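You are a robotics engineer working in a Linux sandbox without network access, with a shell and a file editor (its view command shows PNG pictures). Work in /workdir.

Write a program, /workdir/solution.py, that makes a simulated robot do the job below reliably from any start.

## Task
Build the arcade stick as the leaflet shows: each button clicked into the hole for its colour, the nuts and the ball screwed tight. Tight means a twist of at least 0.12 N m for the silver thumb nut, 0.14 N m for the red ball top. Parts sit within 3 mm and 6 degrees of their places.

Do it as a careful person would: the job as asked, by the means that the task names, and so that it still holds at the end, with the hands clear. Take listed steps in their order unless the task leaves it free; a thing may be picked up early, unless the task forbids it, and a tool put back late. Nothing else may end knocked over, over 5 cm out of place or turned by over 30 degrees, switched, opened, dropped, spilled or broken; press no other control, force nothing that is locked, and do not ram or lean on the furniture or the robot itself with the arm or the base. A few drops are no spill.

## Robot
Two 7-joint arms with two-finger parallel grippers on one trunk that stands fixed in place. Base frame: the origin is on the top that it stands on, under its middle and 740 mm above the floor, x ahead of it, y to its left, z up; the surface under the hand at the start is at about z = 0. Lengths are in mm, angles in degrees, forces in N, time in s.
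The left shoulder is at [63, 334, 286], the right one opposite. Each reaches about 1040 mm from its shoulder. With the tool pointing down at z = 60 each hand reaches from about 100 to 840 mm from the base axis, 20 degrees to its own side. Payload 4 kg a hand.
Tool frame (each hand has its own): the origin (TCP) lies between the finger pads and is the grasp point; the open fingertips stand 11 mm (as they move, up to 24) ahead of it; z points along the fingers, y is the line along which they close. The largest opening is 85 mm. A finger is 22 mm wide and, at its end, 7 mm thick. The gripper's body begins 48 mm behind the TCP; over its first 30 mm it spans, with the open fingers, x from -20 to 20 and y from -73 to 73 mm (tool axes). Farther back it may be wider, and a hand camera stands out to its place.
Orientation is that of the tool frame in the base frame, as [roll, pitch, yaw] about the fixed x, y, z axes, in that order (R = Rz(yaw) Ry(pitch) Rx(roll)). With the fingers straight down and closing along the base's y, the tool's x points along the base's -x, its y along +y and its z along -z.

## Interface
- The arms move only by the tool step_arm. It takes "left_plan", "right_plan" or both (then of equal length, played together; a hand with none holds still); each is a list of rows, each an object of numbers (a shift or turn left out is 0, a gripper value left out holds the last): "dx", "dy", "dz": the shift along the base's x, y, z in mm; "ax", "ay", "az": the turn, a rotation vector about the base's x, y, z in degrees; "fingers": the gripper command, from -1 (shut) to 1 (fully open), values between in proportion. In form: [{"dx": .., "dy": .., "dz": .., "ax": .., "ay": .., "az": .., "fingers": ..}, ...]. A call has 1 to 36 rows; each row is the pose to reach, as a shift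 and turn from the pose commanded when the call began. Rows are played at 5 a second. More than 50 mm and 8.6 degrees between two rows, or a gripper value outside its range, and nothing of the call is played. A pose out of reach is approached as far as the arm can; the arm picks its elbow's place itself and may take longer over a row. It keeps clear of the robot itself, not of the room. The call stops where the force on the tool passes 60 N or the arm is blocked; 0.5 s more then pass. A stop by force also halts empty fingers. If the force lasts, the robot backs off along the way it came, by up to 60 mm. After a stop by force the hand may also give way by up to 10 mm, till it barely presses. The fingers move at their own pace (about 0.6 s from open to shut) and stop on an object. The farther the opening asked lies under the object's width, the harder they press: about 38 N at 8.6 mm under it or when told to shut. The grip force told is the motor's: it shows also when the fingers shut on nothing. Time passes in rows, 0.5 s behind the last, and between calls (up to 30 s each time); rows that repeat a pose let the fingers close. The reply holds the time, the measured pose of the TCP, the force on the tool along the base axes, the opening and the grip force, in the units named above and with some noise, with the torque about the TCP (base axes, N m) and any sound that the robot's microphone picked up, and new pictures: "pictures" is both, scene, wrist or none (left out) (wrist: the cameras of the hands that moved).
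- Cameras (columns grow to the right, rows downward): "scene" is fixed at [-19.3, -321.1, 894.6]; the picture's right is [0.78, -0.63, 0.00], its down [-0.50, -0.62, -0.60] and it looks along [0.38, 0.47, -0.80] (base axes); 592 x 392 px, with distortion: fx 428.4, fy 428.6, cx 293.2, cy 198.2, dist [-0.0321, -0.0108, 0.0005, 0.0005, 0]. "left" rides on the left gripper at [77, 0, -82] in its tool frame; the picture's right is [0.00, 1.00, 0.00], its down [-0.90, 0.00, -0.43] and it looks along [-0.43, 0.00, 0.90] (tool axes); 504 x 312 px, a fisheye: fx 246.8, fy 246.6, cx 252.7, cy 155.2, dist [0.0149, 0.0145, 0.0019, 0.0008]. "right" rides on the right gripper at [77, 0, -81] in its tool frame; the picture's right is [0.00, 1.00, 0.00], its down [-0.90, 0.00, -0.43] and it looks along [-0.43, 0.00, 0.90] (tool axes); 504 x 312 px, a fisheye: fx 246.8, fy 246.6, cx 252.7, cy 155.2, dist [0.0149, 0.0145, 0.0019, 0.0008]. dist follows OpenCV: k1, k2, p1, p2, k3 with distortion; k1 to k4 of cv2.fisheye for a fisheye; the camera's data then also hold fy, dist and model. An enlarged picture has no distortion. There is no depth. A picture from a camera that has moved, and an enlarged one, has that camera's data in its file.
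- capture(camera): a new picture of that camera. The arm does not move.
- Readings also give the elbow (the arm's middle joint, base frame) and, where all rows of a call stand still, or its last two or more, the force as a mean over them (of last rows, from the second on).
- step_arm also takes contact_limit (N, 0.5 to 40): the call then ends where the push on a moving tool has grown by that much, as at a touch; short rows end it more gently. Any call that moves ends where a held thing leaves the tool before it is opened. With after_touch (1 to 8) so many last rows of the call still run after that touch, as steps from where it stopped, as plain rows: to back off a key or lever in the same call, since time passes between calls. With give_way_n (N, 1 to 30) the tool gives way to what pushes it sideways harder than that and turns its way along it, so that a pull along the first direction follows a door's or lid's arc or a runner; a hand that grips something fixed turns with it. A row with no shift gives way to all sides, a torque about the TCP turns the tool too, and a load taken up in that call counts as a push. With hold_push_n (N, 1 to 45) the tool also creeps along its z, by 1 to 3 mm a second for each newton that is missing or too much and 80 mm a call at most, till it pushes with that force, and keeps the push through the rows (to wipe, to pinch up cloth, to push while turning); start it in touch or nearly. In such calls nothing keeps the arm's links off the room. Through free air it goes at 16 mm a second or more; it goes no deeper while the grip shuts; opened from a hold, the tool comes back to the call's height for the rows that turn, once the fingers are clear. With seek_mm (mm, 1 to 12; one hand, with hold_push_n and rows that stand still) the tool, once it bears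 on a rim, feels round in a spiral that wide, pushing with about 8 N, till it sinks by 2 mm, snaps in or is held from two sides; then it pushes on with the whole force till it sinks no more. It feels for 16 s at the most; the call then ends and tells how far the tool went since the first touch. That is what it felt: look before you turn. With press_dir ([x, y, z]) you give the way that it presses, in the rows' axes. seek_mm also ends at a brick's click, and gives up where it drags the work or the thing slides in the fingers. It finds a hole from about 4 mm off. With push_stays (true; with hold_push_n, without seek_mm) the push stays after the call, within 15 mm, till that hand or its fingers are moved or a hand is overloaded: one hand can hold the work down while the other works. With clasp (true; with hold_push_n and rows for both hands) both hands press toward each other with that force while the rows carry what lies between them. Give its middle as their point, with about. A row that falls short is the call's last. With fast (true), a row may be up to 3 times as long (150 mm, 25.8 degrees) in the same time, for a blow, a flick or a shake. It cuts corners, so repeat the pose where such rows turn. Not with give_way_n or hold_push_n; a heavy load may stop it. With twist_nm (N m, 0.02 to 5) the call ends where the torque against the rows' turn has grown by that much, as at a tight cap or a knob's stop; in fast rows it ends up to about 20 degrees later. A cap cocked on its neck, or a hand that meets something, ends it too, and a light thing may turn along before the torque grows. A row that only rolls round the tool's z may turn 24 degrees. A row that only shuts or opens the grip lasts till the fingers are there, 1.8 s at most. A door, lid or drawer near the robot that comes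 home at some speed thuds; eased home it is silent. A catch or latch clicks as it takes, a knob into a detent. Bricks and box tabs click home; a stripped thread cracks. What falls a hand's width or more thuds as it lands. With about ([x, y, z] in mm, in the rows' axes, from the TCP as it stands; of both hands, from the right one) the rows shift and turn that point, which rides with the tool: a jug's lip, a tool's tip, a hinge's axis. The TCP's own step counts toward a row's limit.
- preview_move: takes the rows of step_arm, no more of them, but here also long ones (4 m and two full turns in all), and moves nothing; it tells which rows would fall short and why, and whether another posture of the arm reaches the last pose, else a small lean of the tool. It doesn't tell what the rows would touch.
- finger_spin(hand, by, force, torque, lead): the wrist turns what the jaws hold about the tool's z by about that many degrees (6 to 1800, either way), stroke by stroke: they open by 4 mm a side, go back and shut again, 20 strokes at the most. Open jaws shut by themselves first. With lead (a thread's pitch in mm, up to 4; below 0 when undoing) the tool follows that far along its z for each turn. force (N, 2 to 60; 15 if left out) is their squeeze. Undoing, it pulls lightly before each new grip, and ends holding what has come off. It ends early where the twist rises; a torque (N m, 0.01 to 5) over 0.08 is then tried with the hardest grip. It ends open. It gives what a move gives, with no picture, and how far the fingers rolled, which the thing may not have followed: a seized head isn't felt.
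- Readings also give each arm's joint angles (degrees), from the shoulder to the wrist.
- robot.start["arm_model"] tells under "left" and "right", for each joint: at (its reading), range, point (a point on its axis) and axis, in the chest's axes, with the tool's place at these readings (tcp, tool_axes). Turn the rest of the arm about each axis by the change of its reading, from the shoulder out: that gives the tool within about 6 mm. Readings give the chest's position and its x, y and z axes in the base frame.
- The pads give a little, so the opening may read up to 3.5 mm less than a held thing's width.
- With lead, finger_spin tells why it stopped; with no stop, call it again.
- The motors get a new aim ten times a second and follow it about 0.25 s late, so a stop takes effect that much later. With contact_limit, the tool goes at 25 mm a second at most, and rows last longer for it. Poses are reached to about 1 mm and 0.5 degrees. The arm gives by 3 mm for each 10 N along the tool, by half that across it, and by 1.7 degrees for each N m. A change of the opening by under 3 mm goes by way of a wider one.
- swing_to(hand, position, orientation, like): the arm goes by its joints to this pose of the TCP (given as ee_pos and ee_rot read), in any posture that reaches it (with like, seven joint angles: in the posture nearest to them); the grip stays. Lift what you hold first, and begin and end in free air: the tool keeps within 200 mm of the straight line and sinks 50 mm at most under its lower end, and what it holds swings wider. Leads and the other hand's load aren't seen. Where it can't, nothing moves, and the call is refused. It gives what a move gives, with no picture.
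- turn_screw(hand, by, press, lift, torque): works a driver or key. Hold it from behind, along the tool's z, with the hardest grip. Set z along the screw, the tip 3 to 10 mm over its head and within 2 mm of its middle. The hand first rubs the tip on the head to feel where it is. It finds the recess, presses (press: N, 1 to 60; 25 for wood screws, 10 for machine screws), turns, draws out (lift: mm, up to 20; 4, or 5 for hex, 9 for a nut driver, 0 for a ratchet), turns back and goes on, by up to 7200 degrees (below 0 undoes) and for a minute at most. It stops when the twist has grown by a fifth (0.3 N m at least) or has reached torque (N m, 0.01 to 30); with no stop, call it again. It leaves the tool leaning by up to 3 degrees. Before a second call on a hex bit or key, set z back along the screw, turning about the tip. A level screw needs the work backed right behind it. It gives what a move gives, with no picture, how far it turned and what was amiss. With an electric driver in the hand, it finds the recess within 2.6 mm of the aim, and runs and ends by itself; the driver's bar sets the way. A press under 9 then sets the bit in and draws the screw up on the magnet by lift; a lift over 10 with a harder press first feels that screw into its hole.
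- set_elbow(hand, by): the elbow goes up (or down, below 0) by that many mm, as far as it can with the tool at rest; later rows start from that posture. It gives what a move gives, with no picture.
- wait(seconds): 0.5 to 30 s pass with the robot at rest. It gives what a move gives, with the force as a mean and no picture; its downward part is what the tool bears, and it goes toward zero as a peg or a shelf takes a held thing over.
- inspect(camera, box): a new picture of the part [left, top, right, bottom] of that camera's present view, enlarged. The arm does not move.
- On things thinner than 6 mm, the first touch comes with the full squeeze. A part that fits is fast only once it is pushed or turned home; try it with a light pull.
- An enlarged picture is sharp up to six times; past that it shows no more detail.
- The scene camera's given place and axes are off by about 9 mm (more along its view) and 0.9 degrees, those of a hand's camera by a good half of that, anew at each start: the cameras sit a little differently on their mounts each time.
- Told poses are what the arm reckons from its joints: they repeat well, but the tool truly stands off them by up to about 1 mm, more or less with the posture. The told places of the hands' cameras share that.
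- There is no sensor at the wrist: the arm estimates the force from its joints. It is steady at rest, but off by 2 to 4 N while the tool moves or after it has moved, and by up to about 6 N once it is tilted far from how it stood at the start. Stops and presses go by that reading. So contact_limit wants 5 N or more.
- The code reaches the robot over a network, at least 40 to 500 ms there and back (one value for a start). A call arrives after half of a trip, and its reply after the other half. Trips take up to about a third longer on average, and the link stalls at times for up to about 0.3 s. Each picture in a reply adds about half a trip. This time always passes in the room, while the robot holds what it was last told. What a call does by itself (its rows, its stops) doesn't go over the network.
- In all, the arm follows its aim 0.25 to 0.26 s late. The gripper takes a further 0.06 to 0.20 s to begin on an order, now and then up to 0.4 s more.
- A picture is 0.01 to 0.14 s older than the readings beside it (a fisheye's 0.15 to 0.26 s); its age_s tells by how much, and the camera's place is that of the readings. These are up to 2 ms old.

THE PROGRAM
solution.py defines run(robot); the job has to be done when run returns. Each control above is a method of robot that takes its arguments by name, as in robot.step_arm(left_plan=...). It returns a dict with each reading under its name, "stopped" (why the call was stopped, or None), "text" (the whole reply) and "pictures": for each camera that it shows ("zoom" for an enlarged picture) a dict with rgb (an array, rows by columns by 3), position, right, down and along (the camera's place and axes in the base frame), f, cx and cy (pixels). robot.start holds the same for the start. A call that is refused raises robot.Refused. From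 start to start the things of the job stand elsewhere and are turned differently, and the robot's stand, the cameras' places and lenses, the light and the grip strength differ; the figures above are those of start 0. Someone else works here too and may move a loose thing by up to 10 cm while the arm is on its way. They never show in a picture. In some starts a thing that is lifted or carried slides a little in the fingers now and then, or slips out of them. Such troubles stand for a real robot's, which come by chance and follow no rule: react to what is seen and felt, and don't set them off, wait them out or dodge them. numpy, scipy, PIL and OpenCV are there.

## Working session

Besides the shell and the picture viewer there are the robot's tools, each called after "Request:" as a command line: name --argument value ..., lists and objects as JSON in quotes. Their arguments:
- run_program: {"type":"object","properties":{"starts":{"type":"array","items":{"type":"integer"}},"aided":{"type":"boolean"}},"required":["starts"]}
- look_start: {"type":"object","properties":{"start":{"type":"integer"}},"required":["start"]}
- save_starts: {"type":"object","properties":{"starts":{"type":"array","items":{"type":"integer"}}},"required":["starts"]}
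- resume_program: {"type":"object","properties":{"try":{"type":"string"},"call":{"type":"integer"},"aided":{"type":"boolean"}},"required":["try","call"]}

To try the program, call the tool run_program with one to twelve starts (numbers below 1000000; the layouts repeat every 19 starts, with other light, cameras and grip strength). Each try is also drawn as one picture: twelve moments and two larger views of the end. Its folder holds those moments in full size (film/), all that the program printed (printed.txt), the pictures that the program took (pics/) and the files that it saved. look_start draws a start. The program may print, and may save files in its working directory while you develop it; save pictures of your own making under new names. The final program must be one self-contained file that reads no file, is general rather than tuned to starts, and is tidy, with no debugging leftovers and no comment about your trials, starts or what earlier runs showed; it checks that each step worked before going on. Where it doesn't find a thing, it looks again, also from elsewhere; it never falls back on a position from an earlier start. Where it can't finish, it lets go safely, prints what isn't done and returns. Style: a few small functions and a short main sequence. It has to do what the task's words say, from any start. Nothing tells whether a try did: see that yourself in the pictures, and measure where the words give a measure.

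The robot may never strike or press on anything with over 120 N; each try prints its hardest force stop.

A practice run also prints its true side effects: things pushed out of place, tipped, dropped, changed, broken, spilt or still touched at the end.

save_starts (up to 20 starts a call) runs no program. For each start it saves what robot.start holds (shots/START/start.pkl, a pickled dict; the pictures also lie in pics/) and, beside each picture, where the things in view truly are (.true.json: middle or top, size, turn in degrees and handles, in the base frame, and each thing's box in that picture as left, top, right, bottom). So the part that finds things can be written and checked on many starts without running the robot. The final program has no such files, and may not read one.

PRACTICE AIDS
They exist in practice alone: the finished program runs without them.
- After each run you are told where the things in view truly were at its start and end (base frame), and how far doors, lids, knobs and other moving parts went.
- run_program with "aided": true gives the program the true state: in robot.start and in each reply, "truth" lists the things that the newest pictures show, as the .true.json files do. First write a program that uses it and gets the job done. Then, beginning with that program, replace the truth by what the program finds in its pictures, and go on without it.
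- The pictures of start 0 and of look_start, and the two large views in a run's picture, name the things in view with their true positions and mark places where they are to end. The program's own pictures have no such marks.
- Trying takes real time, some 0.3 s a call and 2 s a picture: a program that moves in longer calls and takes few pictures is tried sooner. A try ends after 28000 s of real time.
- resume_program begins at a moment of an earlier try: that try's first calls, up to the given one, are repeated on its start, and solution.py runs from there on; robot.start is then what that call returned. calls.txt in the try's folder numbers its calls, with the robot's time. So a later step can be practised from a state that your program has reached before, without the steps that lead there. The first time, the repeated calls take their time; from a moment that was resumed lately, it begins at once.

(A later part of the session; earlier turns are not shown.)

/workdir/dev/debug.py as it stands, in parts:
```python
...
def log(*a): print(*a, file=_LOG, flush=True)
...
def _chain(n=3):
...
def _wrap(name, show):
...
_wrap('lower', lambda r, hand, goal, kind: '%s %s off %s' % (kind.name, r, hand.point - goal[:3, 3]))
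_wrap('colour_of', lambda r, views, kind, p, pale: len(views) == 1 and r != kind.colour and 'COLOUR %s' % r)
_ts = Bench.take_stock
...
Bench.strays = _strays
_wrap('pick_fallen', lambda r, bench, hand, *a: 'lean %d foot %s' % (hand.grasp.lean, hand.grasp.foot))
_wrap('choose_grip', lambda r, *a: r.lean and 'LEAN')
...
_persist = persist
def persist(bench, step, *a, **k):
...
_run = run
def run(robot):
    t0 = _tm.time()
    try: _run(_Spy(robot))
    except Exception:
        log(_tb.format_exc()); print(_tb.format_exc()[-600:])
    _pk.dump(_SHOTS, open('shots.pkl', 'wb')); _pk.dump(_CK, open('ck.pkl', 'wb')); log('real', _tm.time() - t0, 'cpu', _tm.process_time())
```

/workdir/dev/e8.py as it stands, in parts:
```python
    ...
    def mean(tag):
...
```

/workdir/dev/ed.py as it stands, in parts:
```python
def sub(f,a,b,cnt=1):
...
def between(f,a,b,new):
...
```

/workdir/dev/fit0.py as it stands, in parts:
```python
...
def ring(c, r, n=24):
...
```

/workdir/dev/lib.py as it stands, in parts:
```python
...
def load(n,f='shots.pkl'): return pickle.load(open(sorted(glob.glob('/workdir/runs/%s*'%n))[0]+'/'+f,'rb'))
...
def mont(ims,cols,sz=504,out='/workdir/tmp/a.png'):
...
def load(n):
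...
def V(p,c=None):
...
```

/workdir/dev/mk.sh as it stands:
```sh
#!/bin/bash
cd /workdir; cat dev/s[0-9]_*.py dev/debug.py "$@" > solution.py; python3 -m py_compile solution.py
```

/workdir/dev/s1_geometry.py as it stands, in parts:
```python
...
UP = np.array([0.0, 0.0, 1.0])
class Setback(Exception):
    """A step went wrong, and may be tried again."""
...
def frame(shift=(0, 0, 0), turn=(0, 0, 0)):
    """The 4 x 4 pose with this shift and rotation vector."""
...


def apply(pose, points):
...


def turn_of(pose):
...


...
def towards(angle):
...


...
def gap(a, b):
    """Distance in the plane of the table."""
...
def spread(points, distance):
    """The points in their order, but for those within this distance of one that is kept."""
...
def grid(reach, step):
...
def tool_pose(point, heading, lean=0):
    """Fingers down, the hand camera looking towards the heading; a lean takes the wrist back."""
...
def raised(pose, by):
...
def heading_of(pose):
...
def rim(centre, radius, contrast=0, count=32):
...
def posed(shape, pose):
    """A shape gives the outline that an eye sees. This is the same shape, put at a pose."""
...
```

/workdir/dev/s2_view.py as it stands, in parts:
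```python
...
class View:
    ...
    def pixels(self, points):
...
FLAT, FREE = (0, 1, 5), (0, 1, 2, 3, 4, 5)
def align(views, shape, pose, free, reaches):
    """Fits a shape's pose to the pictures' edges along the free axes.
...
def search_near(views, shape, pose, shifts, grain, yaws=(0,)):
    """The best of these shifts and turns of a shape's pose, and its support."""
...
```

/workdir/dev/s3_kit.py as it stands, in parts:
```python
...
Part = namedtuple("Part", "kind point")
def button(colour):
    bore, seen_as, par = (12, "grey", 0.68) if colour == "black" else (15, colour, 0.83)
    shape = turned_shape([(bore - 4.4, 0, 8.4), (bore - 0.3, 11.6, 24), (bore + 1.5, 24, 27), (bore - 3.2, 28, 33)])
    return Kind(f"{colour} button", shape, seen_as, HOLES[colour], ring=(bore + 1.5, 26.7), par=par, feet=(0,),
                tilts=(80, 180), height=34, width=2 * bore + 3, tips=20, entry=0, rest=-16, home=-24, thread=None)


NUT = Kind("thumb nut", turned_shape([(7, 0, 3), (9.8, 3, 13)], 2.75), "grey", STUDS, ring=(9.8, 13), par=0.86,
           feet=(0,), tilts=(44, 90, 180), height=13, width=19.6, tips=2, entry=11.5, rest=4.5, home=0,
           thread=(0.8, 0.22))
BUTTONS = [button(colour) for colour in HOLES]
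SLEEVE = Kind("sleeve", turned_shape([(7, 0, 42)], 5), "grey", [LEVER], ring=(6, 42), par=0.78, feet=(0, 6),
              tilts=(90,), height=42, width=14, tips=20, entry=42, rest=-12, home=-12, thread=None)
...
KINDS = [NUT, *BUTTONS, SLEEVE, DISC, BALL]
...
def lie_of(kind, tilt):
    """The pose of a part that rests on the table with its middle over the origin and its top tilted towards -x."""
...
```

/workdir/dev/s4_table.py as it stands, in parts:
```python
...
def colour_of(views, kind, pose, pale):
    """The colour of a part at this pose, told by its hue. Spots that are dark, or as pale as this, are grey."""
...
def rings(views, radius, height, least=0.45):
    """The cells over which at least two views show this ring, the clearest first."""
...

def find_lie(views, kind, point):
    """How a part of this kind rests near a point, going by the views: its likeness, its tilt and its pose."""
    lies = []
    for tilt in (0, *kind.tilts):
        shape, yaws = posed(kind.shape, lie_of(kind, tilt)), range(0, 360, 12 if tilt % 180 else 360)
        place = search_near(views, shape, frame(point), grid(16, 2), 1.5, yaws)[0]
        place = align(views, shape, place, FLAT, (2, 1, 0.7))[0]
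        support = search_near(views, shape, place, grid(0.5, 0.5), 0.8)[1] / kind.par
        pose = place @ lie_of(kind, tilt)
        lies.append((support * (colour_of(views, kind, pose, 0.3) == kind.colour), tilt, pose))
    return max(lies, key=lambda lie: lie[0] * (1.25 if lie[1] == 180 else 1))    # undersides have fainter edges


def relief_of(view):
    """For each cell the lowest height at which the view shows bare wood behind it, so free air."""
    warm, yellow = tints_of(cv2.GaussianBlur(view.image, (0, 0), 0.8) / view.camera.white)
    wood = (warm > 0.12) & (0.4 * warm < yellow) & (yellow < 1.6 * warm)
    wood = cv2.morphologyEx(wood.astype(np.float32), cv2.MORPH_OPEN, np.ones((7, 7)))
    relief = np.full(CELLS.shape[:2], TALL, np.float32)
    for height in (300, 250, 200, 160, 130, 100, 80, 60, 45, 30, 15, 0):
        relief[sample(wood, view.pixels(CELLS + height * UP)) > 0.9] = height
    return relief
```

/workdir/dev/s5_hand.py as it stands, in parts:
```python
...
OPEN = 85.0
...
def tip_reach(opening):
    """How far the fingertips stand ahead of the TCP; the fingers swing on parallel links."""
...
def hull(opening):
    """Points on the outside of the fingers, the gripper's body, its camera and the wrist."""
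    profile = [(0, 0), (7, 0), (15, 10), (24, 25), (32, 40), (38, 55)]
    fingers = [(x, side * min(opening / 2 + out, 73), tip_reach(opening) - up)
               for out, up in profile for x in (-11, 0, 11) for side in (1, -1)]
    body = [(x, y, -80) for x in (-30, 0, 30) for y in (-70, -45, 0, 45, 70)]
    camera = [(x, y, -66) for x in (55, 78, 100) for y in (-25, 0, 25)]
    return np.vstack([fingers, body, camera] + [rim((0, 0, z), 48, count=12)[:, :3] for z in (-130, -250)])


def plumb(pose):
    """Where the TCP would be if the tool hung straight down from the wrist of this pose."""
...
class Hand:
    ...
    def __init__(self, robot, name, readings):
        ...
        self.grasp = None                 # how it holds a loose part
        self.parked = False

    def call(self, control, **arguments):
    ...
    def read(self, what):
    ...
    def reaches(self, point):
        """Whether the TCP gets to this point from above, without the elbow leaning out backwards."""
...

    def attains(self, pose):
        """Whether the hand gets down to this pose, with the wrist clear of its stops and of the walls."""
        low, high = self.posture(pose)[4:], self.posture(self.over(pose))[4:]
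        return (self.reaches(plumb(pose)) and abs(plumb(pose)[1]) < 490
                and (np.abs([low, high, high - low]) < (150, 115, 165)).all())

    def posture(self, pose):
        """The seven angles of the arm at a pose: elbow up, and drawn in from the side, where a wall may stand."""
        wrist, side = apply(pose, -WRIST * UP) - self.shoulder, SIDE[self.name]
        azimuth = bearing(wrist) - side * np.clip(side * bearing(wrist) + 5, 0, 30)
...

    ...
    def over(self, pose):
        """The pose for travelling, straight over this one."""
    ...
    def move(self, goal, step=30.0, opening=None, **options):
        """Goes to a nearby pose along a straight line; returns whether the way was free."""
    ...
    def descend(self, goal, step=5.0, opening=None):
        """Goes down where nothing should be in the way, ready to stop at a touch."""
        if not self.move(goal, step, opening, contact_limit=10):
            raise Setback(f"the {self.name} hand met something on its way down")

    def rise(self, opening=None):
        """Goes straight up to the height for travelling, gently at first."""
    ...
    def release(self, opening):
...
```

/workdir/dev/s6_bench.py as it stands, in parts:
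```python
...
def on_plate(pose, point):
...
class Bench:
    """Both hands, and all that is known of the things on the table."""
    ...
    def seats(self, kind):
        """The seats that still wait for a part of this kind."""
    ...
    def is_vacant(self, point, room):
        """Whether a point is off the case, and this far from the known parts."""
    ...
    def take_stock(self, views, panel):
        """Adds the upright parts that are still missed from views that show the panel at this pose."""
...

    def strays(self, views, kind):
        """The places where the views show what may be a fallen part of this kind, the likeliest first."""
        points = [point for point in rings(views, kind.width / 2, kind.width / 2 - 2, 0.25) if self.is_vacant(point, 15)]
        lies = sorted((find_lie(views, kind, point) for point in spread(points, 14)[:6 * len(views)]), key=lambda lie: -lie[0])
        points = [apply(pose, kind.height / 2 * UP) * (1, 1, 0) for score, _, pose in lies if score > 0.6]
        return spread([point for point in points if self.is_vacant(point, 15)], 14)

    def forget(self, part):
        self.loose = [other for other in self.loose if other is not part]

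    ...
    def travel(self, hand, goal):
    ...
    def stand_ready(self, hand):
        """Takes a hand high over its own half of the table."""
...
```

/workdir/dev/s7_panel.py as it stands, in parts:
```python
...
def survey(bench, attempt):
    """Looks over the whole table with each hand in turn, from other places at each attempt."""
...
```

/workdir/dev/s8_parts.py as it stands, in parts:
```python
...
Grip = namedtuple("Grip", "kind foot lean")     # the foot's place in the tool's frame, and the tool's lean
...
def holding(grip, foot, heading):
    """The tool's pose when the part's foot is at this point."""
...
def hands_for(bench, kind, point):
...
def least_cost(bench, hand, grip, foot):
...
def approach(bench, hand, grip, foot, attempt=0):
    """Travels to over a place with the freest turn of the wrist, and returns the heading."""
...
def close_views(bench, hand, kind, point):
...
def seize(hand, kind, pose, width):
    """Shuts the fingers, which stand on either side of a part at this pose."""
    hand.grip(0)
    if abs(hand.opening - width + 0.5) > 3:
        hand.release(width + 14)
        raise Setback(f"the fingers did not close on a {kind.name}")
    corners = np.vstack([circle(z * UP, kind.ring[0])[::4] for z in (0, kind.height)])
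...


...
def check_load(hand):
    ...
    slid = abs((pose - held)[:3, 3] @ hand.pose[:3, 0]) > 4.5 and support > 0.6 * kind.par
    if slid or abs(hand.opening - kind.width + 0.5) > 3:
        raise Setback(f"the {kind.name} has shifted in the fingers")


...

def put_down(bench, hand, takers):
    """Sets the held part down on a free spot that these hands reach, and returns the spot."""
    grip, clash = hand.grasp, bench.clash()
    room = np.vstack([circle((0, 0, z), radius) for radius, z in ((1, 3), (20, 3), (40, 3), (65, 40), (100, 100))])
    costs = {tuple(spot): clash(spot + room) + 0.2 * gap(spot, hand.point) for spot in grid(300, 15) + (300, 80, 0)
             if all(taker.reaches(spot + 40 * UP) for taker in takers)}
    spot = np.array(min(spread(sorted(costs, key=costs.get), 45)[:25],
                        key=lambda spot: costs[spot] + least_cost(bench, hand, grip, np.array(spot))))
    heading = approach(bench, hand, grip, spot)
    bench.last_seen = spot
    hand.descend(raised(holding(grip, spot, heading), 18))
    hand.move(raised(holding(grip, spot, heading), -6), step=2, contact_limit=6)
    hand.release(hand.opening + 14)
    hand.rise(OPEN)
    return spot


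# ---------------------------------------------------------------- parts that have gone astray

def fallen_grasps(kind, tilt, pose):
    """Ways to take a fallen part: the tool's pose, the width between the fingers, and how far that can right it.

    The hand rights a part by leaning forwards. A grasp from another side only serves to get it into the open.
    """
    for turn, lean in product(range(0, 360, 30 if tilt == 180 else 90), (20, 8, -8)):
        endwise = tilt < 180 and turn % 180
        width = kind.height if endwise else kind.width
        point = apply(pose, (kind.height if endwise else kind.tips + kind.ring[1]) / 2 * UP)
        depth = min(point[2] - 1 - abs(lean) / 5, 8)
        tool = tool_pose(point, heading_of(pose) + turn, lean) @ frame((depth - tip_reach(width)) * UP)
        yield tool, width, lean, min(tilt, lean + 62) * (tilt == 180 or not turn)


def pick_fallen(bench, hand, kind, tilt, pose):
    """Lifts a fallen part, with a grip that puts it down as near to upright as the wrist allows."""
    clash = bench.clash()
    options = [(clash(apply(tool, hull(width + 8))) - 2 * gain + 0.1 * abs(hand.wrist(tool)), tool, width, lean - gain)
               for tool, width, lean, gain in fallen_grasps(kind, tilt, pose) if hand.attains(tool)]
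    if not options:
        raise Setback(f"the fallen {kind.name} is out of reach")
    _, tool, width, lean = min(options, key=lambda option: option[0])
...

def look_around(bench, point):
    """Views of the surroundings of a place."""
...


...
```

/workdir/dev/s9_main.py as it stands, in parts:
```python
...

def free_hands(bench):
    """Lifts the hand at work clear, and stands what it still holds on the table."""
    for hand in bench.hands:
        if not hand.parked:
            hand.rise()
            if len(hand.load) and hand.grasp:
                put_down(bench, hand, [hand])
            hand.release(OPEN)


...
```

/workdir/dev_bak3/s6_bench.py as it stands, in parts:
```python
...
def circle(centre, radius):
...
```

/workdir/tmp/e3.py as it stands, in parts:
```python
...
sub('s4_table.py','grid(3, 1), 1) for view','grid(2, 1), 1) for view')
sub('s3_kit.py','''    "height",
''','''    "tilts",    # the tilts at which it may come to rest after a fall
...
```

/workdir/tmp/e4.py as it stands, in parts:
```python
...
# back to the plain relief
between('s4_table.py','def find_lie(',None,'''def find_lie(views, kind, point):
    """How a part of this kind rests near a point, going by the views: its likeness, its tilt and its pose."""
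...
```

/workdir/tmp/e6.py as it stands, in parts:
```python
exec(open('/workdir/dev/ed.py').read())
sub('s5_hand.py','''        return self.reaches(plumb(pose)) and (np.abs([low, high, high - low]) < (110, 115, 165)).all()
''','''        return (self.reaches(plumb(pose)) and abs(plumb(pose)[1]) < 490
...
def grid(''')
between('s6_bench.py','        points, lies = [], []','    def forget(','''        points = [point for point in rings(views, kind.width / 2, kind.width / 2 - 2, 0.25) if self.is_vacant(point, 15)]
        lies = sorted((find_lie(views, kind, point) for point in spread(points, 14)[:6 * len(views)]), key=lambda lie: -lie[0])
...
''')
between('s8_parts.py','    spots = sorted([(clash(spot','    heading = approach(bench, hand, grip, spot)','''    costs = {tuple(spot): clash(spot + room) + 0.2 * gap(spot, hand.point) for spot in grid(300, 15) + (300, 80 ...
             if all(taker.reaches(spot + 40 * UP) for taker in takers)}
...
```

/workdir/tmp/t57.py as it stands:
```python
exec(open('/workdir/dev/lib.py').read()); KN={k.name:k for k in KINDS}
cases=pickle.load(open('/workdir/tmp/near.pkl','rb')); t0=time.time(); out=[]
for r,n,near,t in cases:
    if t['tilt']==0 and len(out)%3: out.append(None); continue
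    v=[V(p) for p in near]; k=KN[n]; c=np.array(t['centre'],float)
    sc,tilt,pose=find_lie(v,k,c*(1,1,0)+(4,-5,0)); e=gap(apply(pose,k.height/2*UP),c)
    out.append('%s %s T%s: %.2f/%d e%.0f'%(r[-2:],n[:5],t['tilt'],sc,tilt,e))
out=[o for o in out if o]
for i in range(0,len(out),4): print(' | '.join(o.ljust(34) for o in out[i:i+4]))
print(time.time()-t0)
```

View /workdir/tmp/a.png

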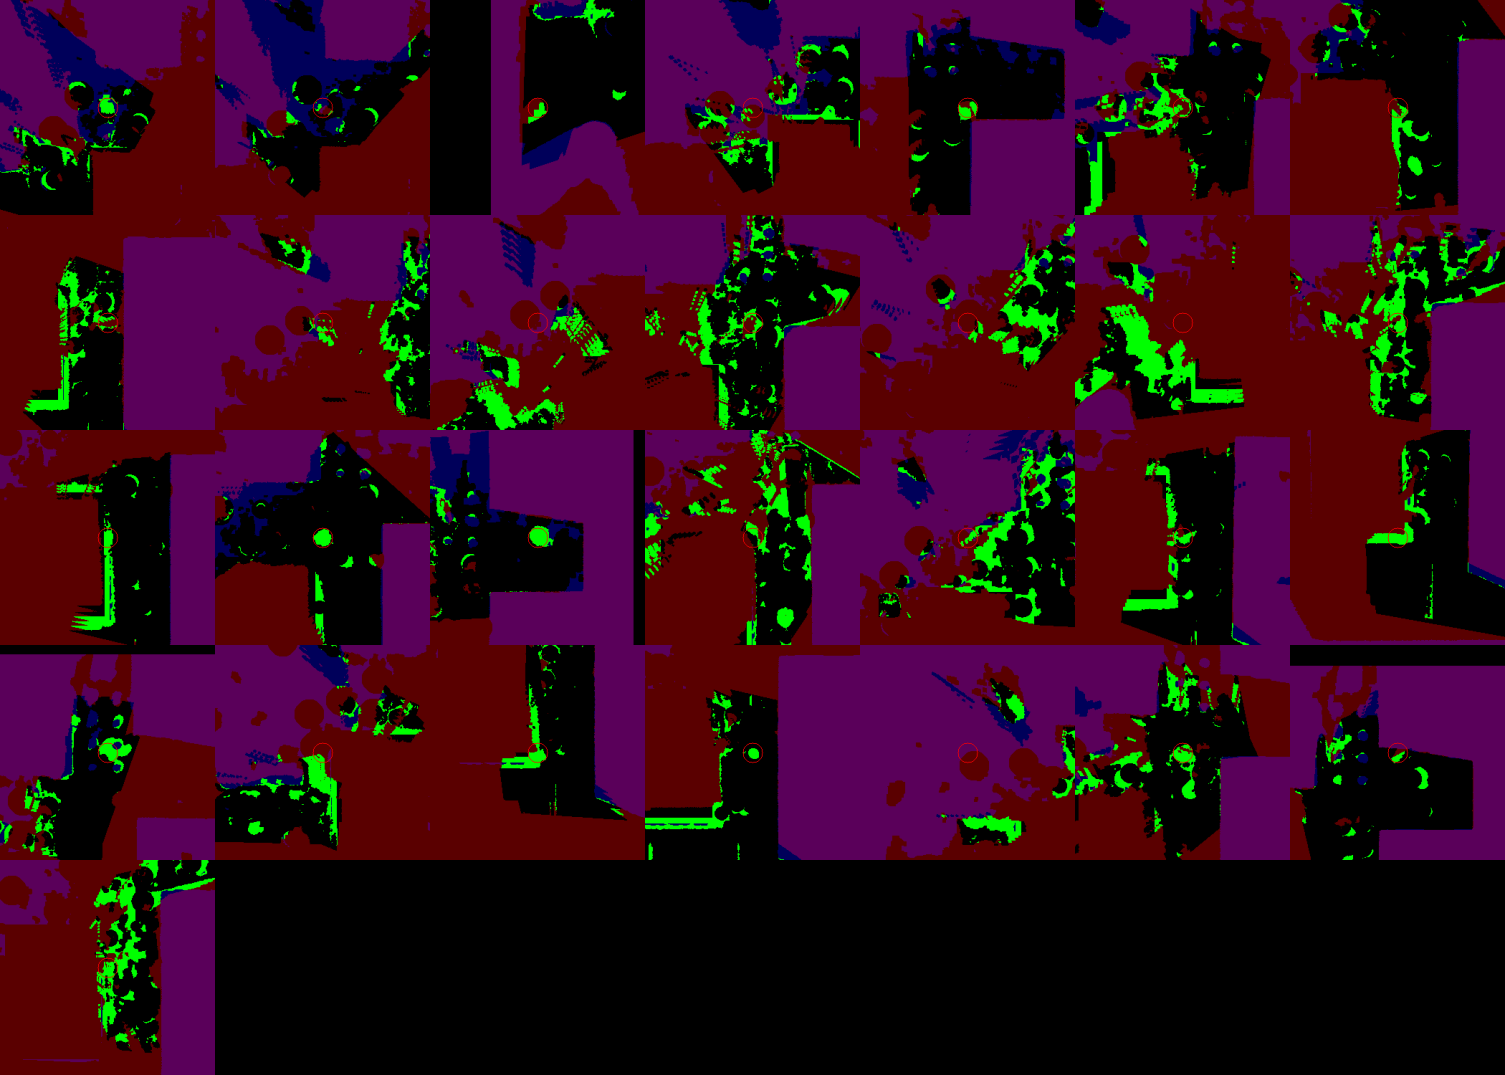

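```bash
cd /workdir && cat > tmp/e1.py <<'EOF'
exec(open('/workdir/dev/ed.py').read())
between('s4_table.py','def find_lie(','def relief_of(','''def find_lie(views, kind, point):
    """How a part of this kind rests near a point, going by the views: its likeness, its tilt and its pose."""
    lies = []
    for tilt in (0, *kind.tilts):
        shape, yaws = posed(kind.shape, lie_of(kind, tilt)), range(0, 360, 12 if tilt % 180 else 360)
        guesses = [search_near(views, shape, frame(point), grid(16, 2), 1.5, [yaw]) for yaw in yaws]
        for place, _ in sorted(guesses, key=lambda guess: -guess[1])[:4]:
            place = align(views, shape, place, FLAT, (2, 1, 0.7))[0]
            supports = [search_near([view], shape, place, grid(1.5, 0.5), 0.8)[1] for view in views]
            support = np.mean([support for support in supports if support] or 0) / kind.par
            pose = place @ lie_of(kind, tilt)
            lies.append((support * (colour_of(views, kind, pose, 0.3) == kind.colour), tilt, pose))
    return max(lies, key=lambda lie: lie[0] * (1.25 if lie[1] == 180 else 1))    # undersides have fainter edges


''')
sub('s3_kit.py','tilts=(80, 180)','tilts=(80, 130, 180)')
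EOF
cat dev/ed.py; python3 tmp/e1.py; python3 tmp/t57.py & cat > tmp/t60.py <<'EOF'
exec(open('/workdir/dev/lib.py').read()); KN={k.name:k for k in KINDS}
cases=pickle.load(open('/workdir/tmp/far.pkl','rb')); out=[]
for r,n,far,t,case,loose,relief in cases:
    t0=time.time(); views=[V(p) for p in far]; kind=KN[n]; c=np.array(t['centre'],float)
    b=Bench.__new__(Bench); b.case=case; b.loose=[Part(KN[k],p) for k,p in loose]
    points = spread([point for point in rings(views, kind.width / 2, kind.width / 2 - 2, 0.25) if b.is_vacant(point, 15)],14)
    i0=int(np.argmin([gap(p,c) for p in points])); 
    points=[p for p in points if colour_of(views,kind,frame(p-(kind.ring[1]-kind.width/2)*UP),0.3)==kind.colour]
    i1=int(np.argmin([gap(p,c) for p in points] or [0]))
    L=[(*find_lie(views,kind,p),i) for i,p in enumerate(points[:12])]; L=[(s,tl,apply(p,kind.height/2*UP),i) for s,tl,p,i in L]; L=sorted([l for l in L if b.is_vacant(l[2],15)],key=lambda l:-l[0])
    print(r[-2:],n[:5],t['tilt'],'ring',i0,'col',i1,len(points),' '.join('%s%.2f/%d#%d'%('*' if gap(l[2],c)<12 else '',l[0],l[1],l[3]) for l in L[:5]),'%.0fs'%(time.time()-t0),flush=True)
EOF
python3 tmp/t60.py > tmp/o60.txt; wait; cat tmp/o60.txt
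```

```text
def sub(f,a,b,cnt=1):
    f='/workdir/dev/'+f; s=open(f).read(); assert s.count(a)>=1 and (cnt==0 or s.count(a)==cnt),(f,a,s.count(a)); open(f,'w').write(s.replace(a,b))
def between(f,a,b,new):
    f='/workdir/dev/'+f; s=open(f).read(); i=s.index(a); j=s.index(b,i) if b else len(s); open(f,'w').write(s[:i]+new+s[j:])
57 thumb T0: 1.07/0 e1             | 57 thumb T0: 1.03/0 e2             | 57 red b T80: 0.99/80 e1           | 57 yello T178: 0.97/180 e2        
57 blue  T80: 0.92/80 e2           | 61 thumb T0: 1.05/0 e1             | 61 thumb T0: 1.09/0 e1             | 61 red b T178: 1.04/180 e1        
61 yello T131: 1.06/130 e2         | 61 green T80: 0.93/80 e1           | 61 blue  T80: 0.91/80 e1           | 68 thumb T0: 1.06/0 e0            
68 thumb T180: 0.84/180 e1         | 68 thumb T0: 1.05/0 e0             | 68 red b T80: 1.02/80 e0           | 68 yello T178: 1.00/180 e0        
68 green T90: 0.82/80 e2           | 69 thumb T0: 1.05/0 e1             | 69 thumb T180: 0.86/180 e1         | 69 sleev T0: 1.17/0 e1            
69 yello T80: 1.06/80 e0           | 69 green T80: 0.95/80 e1           | 69 blue  T178: 1.10/180 e0         | 57 thumb T180: 1.04/0 e1          
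57 thumb T180: 1.05/0 e1           | 57 thumb T180: 0.83/180 e2         | 57 black Tb0.68/180: 1.20/0 e23    | 57 black Tb0.99/180: 1.05/180 e0  
57 black Tb0.48/0: 1.24/130 e10    | 57 black Tb1.11/180: 1.20/180 e0   | 57 black Tb1.14/180: 1.15/180 e0   | 57 yello T131: 1.03/130 e0        
57 sleev TNone: 0.52/90 e14        | 57 sleev TNone: 0.44/90 e7         | 66 thumb TNone: 0.69/90 e0         | 66 thumb T90: 0.89/90 e1          
66 black Tb1.14/0: 1.20/0 e0       | 66 black Tb0.42/180: 0.68/180 e19  | 66 red b T80: 1.02/80 e1           | 66 yello T80: 0.90/80 e1          
66 yello T80: 0.89/80 e1           | 66 yello T80: 0.91/80 e1           | 71 thumb T90: 0.73/90 e1           | 71 thumb T180: 0.81/180 e2        
71 thumb T90: 0.72/90 e1           | 71 thumb TNone: 0.38/90 e14        | 71 thumb TNone: 0.58/90 e15        | 71 thumb TNone: 0.62/90 e0        
71 black Tb0.53/180: 0.59/180 e0   | 71 black Tb1.00/80: 1.03/80 e0     | 71 black Tb0.38/180: 0.48/180 e7   | 71 black Tb1.07/80: 1.14/80 e0    
71 black Tb0.46/180: 0.55/180 e1   | 71 black Tb0.49/180: 0.72/0 e4     | 71 sleev TNone: 0.51/90 e3         | 71 sleev TNone: 0.72/0 e2         
73 thumb T180: 0.99/180 e1        
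57.05602240562439
57 red b 80 ring 2 col 1 2 *0.91/80#0 *0.90/80#1 3s
57 yello 178 ring 0 col 0 2 *1.00/180#0 0.57/130#1 3s
57 blue  80 ring 1 col 0 1 0.80/130#0 2s
61 red b 178 ring 2 col 0 1 *0.81/180#0 2s
61 yello 131 ring 0 col 0 4 *0.97/130#0 0.38/80#3 0.29/80#2 0.28/80#1 6s
61 green 80 ring 3 col 0 8 *0.79/80#0 *0.79/80#2 0.55/80#3 0.53/80#7 0.48/80#5 12s
61 blue  80 ring 1 col 0 2 *0.50/180#0 4s
68 thumb 180 ring 0 col 0 32 *0.83/180#0 0.68/90#10 0.66/90#4 0.60/90#3 0.58/44#6 12s
68 red b 80 ring 7 col 0 2 *0.86/80#0 0.44/80#1 3s
68 yello 178 ring 1 col 0 2 *0.91/180#1 *0.90/180#0 3s
68 green 90 ring 3 col 1 12 *0.80/80#2 *0.79/80#1 0.63/80#10 0.59/130#6 0.58/130#7 17s
69 yello 80 ring 6 col 2 3 *1.03/80#1 *1.03/80#2 0.68/130#0 5s
69 green 80 ring 1 col 0 1 *0.81/80#0 2s
69 blue  180 ring 2 col 0 0  0s
57 thumb 180 ring 0 col 0 72 *0.64/180#0 0.57/90#10 0.52/90#4 0.49/180#6 0.45/44#2 13s
57 red b 80 ring 1 col 0 1 *0.46/180#0 2s
57 yello 131 ring 1 col 0 6 *0.81/130#0 0.42/80#2 0.35/80#1 0.30/80#5 0.27/80#3 10s
57 green 178 ring 7 col 1 3 0.44/80#2 0.30/0#1 5s
57 sleev 90 ring 53 col 18 44 0.65/0#4 0.65/90#6 0.62/0#9 0.58/90#7 0.57/90#1 6s
66 thumb 90 ring 0 col 0 80 0.64/90#4 0.64/90#5 *0.62/180#0 0.56/44#3 0.48/90#9 13s
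66 thumb 90 ring 2 col 1 61 *0.83/90#1 0.74/90#9 0.70/44#0 0.66/90#4 0.66/90#7 13s
66 red b 80 ring 14 col 0 1 *0.80/80#0 2s
66 yello 80 ring 3 col 1 3 *0.74/80#1 *0.74/80#2 5s
71 thumb 90 ring 0 col 0 82 0.69/90#0 0.63/90#7 0.62/90#6 0.54/180#3 0.49/44#8 12s
71 thumb 180 ring 0 col 0 31 *0.89/180#0 0.69/90#6 0.69/90#4 0.67/90#2 0.61/90#8 13s
71 yello 178 ring 6 col 1 2 *0.41/180#1 4s
71 green 117 ring 6 col 1 8 *0.66/130#1 0.47/80#6 0.46/130#3 0.38/180#2 0.38/180#4 13s
71 sleev 95 ring 34 col 21 57 0.72/0#3 0.58/90#9 0.58/90#7 0.56/90#6 0.53/0#1 7s
73 thumb 180 ring 0 col 0 85 *1.00/180#0 0.56/44#6 0.53/180#1 0.53/44#5 0.53/90#7 13s
```

```bash
cd /workdir && cat > tmp/e2.py <<'EOF'
exec(open('/workdir/dev/ed.py').read())
sub('s4_table.py','''            supports = [search_near([view], shape, place, grid(1.5, 0.5), 0.8)[1] for view in views]
            support = np.mean([support for support in supports if support] or 0) / kind.par
''','''            support = search_near(views, shape, place, grid(0.5, 0.5), 0.8)[1] / kind.par
''')
EOF
python3 tmp/e2.py; python3 tmp/t57.py & cat > tmp/t61.py <<'EOF'
exec(open('/workdir/dev/lib.py').read()); KN={k.name:k for k in KINDS}
cases=pickle.load(open('/workdir/tmp/near.pkl','rb')); ims=[]
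for r,n,near,t in cases:
    if n!='thumb nut' or t['tilt'] not in (0,180): continue
    views=[V(p) for p in near]; kind=KN[n]; c=np.array(t['centre'],float); o=[]
    for tilt in (0,180):
        shape=posed(kind.shape, lie_of(kind, tilt)); place=search_near(views, shape, frame(c*(1,1,0)), grid(16, 2), 1.5)[0]; place = align(views, shape, place, FLAT, (2, 1, 0.7))[0]
        o.append(search_near(views, shape, place, grid(0.5, 0.5), 0.8)[1] / kind.par)
    hub=search_near(views,lambda e: rim((0,0,13),7),place,grid(1,.5),0.8)[1]
    print(r[-2:],t['tilt'],'%.2f %.2f hub %.2f'%(*o,hub),end=' | ')
    if t['tilt'] or len(ims)<4:
        v=views[0]; u=v.pixels(c).astype(int); h=int(18*v.focal/np.linalg.norm(v.eye-c)); im=cv2.copyMakeBorder(v.rgb[:,:,::-1],400,400,400,400,0); u=u+400; ims.append(im[u[1]-h:u[1]+h,u[0]-h:u[0]+h])
mont(ims,6,200)
EOF
python3 tmp/t61.py > tmp/o61.txt; wait; cat tmp/o61.txt
```

```text
57 thumb T0: 1.07/0 e1             | 57 thumb T0: 1.00/0 e2             | 57 red b T80: 0.93/80 e1           | 57 yello T178: 0.95/180 e2        
57 blue  T80: 0.88/80 e2           | 61 thumb T0: 1.05/0 e1             | 61 thumb T0: 1.06/0 e1             | 61 red b T178: 1.02/180 e1        
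61 yello T131: 1.05/130 e2         | 61 green T80: 0.90/80 e1           | 61 blue  T80: 0.81/80 e2           | 68 thumb T0: 1.05/0 e0            
68 thumb T180: 0.79/180 e1         | 68 thumb T0: 1.05/0 e0             | 68 red b T80: 0.99/80 e0           | 68 yello T178: 1.00/180 e0        
68 green T90: 0.78/80 e2           | 69 thumb T0: 1.05/0 e1             | 69 thumb T180: 0.84/180 e1         | 69 sleev T0: 1.17/0 e1            
69 yello T80: 1.05/80 e0           | 69 green T80: 0.92/80 e1           | 69 blue  T178: 1.08/180 e0         | 57 thumb T180: 0.82/180 e2        
57 thumb T180: 0.82/180 e2         | 57 thumb T180: 0.83/180 e2         | 57 black Tb0.68/180: 1.17/0 e23    | 57 black Tb0.99/180: 0.99/180 e0  
57 black Tb0.48/0: 1.22/130 e10    | 57 black Tb1.11/180: 1.11/180 e0   | 57 black Tb1.14/180: 1.14/180 e0   | 57 yello T131: 0.97/130 e0        
57 sleev TNone: 0.48/90 e14        | 57 sleev TNone: 0.40/90 e7         | 66 thumb TNone: 0.62/90 e0         | 66 thumb T90: 0.88/90 e1          
66 black Tb1.14/0: 1.12/0 e0       | 66 black Tb0.42/180: 0.67/180 e19  | 66 red b T80: 1.02/80 e1           | 66 yello T80: 0.90/80 e1          
66 yello T80: 0.88/80 e1           | 66 yello T80: 0.89/80 e1           | 71 thumb T90: 0.68/90 e1           | 71 thumb T180: 0.81/180 e2        
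71 thumb T90: 0.71/90 e1           | 71 thumb TNone: 0.36/90 e14        | 71 thumb TNone: 0.56/90 e15        | 71 thumb TNone: 0.61/90 e0        
71 black Tb0.53/180: 0.53/180 e0   | 71 black Tb1.00/80: 1.00/80 e0     | 71 black Tb0.38/180: 0.41/180 e7   | 71 black Tb1.07/80: 1.07/80 e0    
71 black Tb0.46/180: 0.45/180 e1   | 71 black Tb0.49/180: 0.49/180 e3   | 71 sleev TNone: 0.49/90 e3         | 71 sleev TNone: 0.51/0 e2         
73 thumb T180: 0.99/180 e1        
62.14912128448486
57 0 1.07 0.57 hub 0.13 | 57 0 1.02 0.55 hub 0.09 | 57 0 1.04 0.53 hub 0.15 | 57 0 1.02 0.52 hub 0.10 | 61 0 1.06 0.54 hub 0.10 | 61 0 1.00 0.51 hub 0.26 | 61 0 0.98 0.46 hub 0.36 | 61 0 1.07 0.51 hub 0.33 | 68 0 1.05 0.53 hub 0.11 | 68 0 1.05 0.55 hub 0.05 | 68 180 0.89 0.79 hub 0.59 | 68 0 1.02 0.54 hub 0.10 | 69 0 1.04 0.55 hub 0.10 | 69 0 1.06 0.53 hub 0.05 | 69 180 0.86 0.83 hub 0.57 | 69 0 1.03 0.55 hub 0.13 | 57 180 0.76 0.82 hub 0.55 | 57 180 0.74 0.80 hub 0.52 | 57 180 0.81 0.82 hub 0.54 | 57 0 1.03 0.54 hub 0.13 | 66 0 1.03 0.58 hub 0.14 | 66 0 0.99 0.57 hub 0.21 | 71 0 1.02 0.57 hub 0.07 | 71 180 0.95 0.83 hub 0.58 | 73 180 1.02 1.00 hub 0.79 | 
```

View /workdir/tmp/a.png

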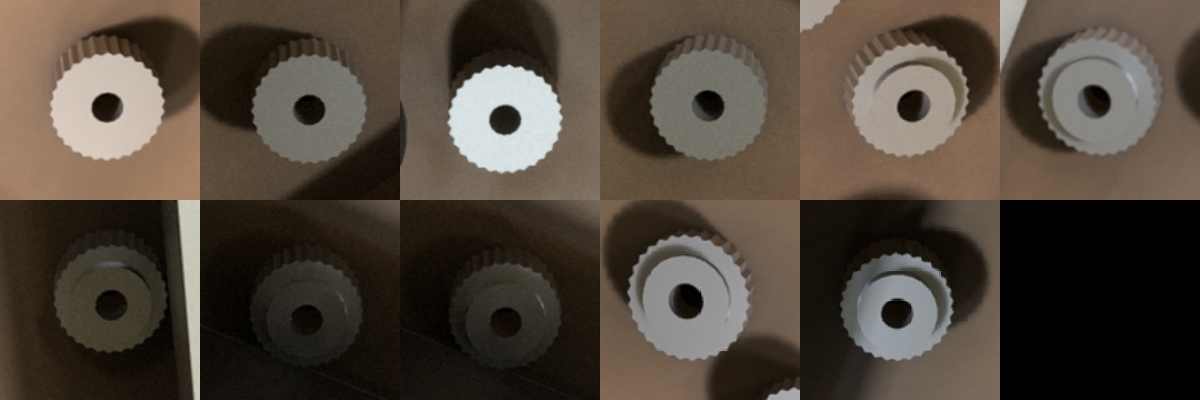

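```bash
cd /workdir && cat > tmp/e3.py <<'EOF'
exec(open('/workdir/dev/ed.py').read())
sub('s4_table.py','''    return max(lies, key=lambda lie: lie[0] * (1.25 if lie[1] == 180 else 1))    # undersides have fainter edges
''','''    return max(lies, key=lambda lie: lie[0] * {0: 0.8, 180: 1.1}.get(lie[1], 1))    # undersides have fainter edges
''')
between('s6_bench.py','    def strays(','    def forget(','''    def strays(self, views, kind):
        """The places where the views show what may be a fallen part of this kind, the likeliest first."""
        radius = kind.width / 2
        points = [point for point in spread(rings(views, radius, radius - 2, 0.25), 14) if self.is_vacant(point, 15)
                  and colour_of(views, kind, frame(point + (radius - kind.ring[1]) * UP), 0.3) == kind.colour]
        scores = [find_lie(views, kind, point)[0] - 0.015 * rank for rank, point in enumerate(points[:22])]
        return spread([points[i] for i in np.argsort(scores)[::-1]], 20)

''')
sub('s5_hand.py','''    body = [(x, y, -80) for x in (-30, 0, 30) for y in (-70, -45, 0, 45, 70)]
''','''    body = [(x * side, y, z) for x, z in ((20, -55), (30, -80)) for side in (1, -1) for y in (-70, -45, 0, 45, 70)]
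''')
sub('s5_hand.py','''    return np.vstack([fingers, body, camera] + [rim((0, 0, z), 48, count=12)[:, :3] for z in (-130, -250)])
''','''    wrist = [circle((0, 0, z), radius)[::4] for radius, z in ((58, -110), (58, -150), (50, -200), (50, -250))]
    return np.vstack([fingers, body, camera, *wrist])
''')
sub('s5_hand.py','''        self.parked = False
''','''        self.snags = []                   # poses at which it met something unforeseen
        self.parked = False
''')
between('s5_hand.py','    def attains(','    def posture(','''    def attains(self, pose):
        """Whether the hand gets down to this pose, with the wrist clear of its stops and of the walls."""
        low, high = self.posture(pose)[4:], self.posture(self.over(pose))[4:]
        snagged = any(gap(pose[:3, 3], snag[:3, 3]) < 15 and np.linalg.norm(turn_of(pose @ np.linalg.inv(snag))) < 10
                      for snag in self.snags)
        return (self.reaches(plumb(pose)) and abs(plumb(pose)[1]) < 490 and not snagged
                and (np.abs([low, high, high - low]) < (150, 115, 165)).all())

''')
sub('s5_hand.py','''            raise Setback(f"the {self.name} hand met something on its way down")
''','''            self.snags.append(goal)
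            raise Setback(f"the {self.name} hand met something on its way down")
''')
sub('s8_parts.py','''    if abs(hand.opening - width + 0.5) > 3:
        hand.release(width + 14)
''','''    if not -5 < hand.opening - width < 2.5:
        hand.release(width + 14)
''')
sub('s8_parts.py','''    if slid or abs(hand.opening - kind.width + 0.5) > 3:''','''    if slid or not -3.5 < hand.opening - kind.width < 2.5:''')
between('s8_parts.py','def put_down(','def look_around(','''def put_down(bench, hand, takers):
    """Sets the held part down on a free spot that these hands reach, and returns the spot."""
    grip, clash = hand.grasp, bench.clash()
    room = np.vstack([circle((0, 0, z), radius) for radius, z in ((1, 3), (20, 3), (40, 3), (65, 40), (100, 100))])
    spots = [spot for spot in grid(300, 15) + (300, 80, 0) if all(taker.reaches(spot + 40 * UP) for taker in takers)
             and all(gap(spot, snag[:3, 3]) > 60 for snag in hand.snags)]
    costs = {tuple(spot): clash(spot + room) / 4 + 0.1 * gap(spot, hand.point) for spot in spots}
    spot = np.array(min(spread(sorted(costs, key=costs.get), 35)[:50],
                        key=lambda spot: costs[spot] + least_cost(bench, hand, grip, np.array(spot))))
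    goal = holding(grip, spot, approach(bench, hand, grip, spot))
    bench.last_seen = spot
    hand.descend(raised(goal, 8))
    hand.move(raised(goal, -6), step=2, contact_limit=6)
    hand.release(hand.opening + 14)
    hand.rise(OPEN)
    return spot


# ---------------------------------------------------------------- parts that have gone astray

Fallen = namedtuple("Fallen", "cost tool width lean")     # a grasp, and the lean to put the part down with


def fallen_grasps(kind, tilt, pose):
    """Ways to take a fallen part, with a cost for how far from upright they leave it.

    The hand rights a part by leaning forwards. A grasp from another side only serves to get it into the open.
    """
    for turn, lean, aside in product(range(0, 360, 30 if tilt == 180 else 90), (27, 15, 0, -15), (0, -5, 5)):
        endwise = tilt < 180 and turn % 180
        width = kind.height * np.sin(np.radians(tilt)) if endwise else kind.width
        point = apply(pose, (kind.height if endwise else kind.tips + kind.ring[1]) / 2 * UP)
        depth = min(point[2] - 1 - abs(lean) / 5, 8)
        tool = tool_pose(point + aside * towards(heading_of(pose) + turn), heading_of(pose) + turn, lean)
        gain = min(tilt, lean + 55) * (tilt == 180 or not turn)
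        yield Fallen(4 * abs(aside) - 2 * gain, tool @ frame((depth - tip_reach(width)) * UP), width, lean - gain)


def pick_fallen(bench, kind, tilt, pose):
    """Lifts a fallen part so that it can be put down as near to upright as the wrist allows. Returns the hand."""
    clash = bench.clash()
    options = [(grasp.cost + clash(apply(grasp.tool, hull(grasp.width + 10))) + 30 * hand.parked, hand, grasp)
               for grasp in fallen_grasps(kind, tilt, pose) for hand in bench.hands if hand.attains(grasp.tool)]
    if not options:
        raise Setback(f"the fallen {kind.name} is out of reach")
    _, hand, (_, tool, width, lean) = min(options, key=lambda option: option[0])
    bench.travel(hand, hand.over(tool))
    hand.descend(raised(tool, 45), opening=width + 10)
    hand.descend(tool, step=4)
    seize(hand, kind, pose, width)
    up, middle = tool_pose((0, 0, 0), 0, lean)[2, :3], hand.load.mean(0)
    hand.grasp = Grip(kind, middle + up * ((hand.load - middle) @ up).min(), lean)
    hand.rise()
    return hand


def examine(bench, kind, points):
    """Looks closely at one place after another for a part of this kind. Returns the best of what find_lie gives."""
    lies = [(0, 0, None)]
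    for point in points:
        hand = min(hands_for(bench, kind, point), key=lambda hand: hand.parked, default=None)
        if hand and lies[-1][0] < 0.78:
            lies.append(find_lie(close_views(bench, hand, kind, point), kind, point))
    return max(lies, key=lambda lie: lie[0])


def stand_up(bench, kind, points):
    """Searches these places for a part, and turns it until it stands upright."""
    for turns in range(5):
        score, tilt, pose = examine(bench, kind, points)
        if score < 0.64:
            break
        if not tilt:
            bench.loose += [Part(kind, pose[:3, 3])] * bench.is_vacant(pose[:3, 3], 10)
            return
        bench.last_seen = points[0]
        hand = pick_fallen(bench, kind, tilt, pose)
        points = [put_down(bench, hand, [hand])]
    if turns:
        raise Setback(f"the {kind.name} does not stay upright")


def recover(bench, kind, views):
    """Searches views for the parts that are missed. One of this kind may have fallen over, and is stood up."""
    count = len(bench.loose)
    bench.take_stock(views, bench.panel)
    if kind.tilts:
        for part in bench.loose[count:]:
            if part.kind is kind:
                bench.forget(part)
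                stand_up(bench, kind, [part.point])
        if kind in bench.missed():
            stand_up(bench, kind, bench.strays(views, kind)[:4])


''')
sub('s8_parts.py','        bench.last_seen = points[0]\n','        bench.last_seen = pose[:3, 3]\n')
sub('s9_main.py','''    try:
        free_hands(bench)
        for hand in bench.hands:
            if not hand.parked:
                bench.stand_ready(hand)
    except Setback as trouble:
''','''    try:
        persist(bench, withdraw, attempts=4)
    except Unfinished as trouble:
''')
sub('s9_main.py','''def run(robot):''','''def withdraw(bench, attempt):
    free_hands(bench)
    for hand in bench.hands:
        if not hand.parked:
            bench.stand_ready(hand)


def run(robot):''')
sub('debug.py',"_wrap('pick_fallen', lambda r, bench, hand, *a: 'lean %d foot %s' % (hand.grasp.lean, hand.grasp.foot))","_wrap('pick_fallen', lambda r, *a: 'lean %d foot %s' % (r.grasp.lean, r.grasp.foot))")
sub('debug.py',"len(views) == 1 and r != kind.colour","len(views) == 1 and _chain(1) == 'pinpoint' and r != kind.colour")
EOF
python3 tmp/e3.py; cat > dev/x_drop.py <<'EOF'

_rng = np.random.default_rng()
_insert = insert
_DROP = [False]
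def insert(bench, hand, seat):
    if _DROP[0]:
        _DROP[0] = False
        kind, share = hand.grasp.kind, _rng.uniform(0, 0.9)
        point = (1 - share) * hand.point + share * apply(bench.case, seat); point[2] = hand.point[2]
        hand.move(frame(point - hand.point) @ hand.aim)
        hand.load, hand.grasp = np.empty((0, 3)), None
        hand.grip(OPEN)
        log('== DROP', kind.name, point, len(_SHOTS), 'onplate' if on_plate(bench.case, point) else '')
        bench.last_seen = point
        raise Setback('dropped')
    return _insert(bench, hand, seat)

def build(bench):
    for hand in sorted(bench.hands, key=lambda hand: abs(hand.point[1])):
        bench.stand_ready(hand)
    _persist(bench, mount_panel, attempts=4)
    lost = 0
    for kind in [NUT, NUT, *BUTTONS, SLEEVE]:
        _DROP[0] = True; t0 = bench.hands[0].readings['time']
        mine = [p for p in bench.loose if p.kind is kind]
        part = Part(kind, bench.seats(kind)[0])
        missed = Bench.missed; Bench.missed = lambda self: [kind] * (sum(p.kind is kind for p in self.loose) < len(mine))
        others = mine[1:]
        try:
            _fetch = fetch
            def only(bench, kind, foot, attempt):
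                if attempt:
                    if bench.last_seen is not None:
                        point, bench.last_seen = bench.last_seen, None
                        recover(bench, kind, look_around(bench, point))
                    if kind in bench.missed(): recover(bench, kind, survey(bench, attempt + 1))
                    if kind in bench.missed(): raise Setback('still missed')
                    bench.last_seen = None
                    raise StopIteration
                return _fetch(bench, kind, foot, attempt)
            def step(bench, attempt):
                hand = only(bench, kind, apply(bench.case, part.point), attempt * (not _DROP[0]))
                insert(bench, hand, part.point)
            _persist(bench, step, attempts=4)
        except StopIteration:
            log('== REGAINED', bench.hands[0].readings['time'] - t0); print('regained', kind.name)
        except (Setback, Unfinished) as e:
            log('== LOST', e); print('lost', kind.name); lost += 1
            free_hands(bench); bench.last_seen = None
        Bench.missed = missed
        if lost == 3: break
EOF
sed -i 's/log(.!! SETBACK., _chain(), \*a)/log("!! SETBACK", _chain(), *a)/' dev/debug.py; dev/mk.sh dev/x_drop.py; grep -n "def strays" -A8 dev/s6_bench.py | head -3
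```

```text
65:    def strays(self, views, kind):
66-        """The places where the views show what may be a fallen part of this kind, the likeliest first."""
67-        radius = kind.width / 2
```

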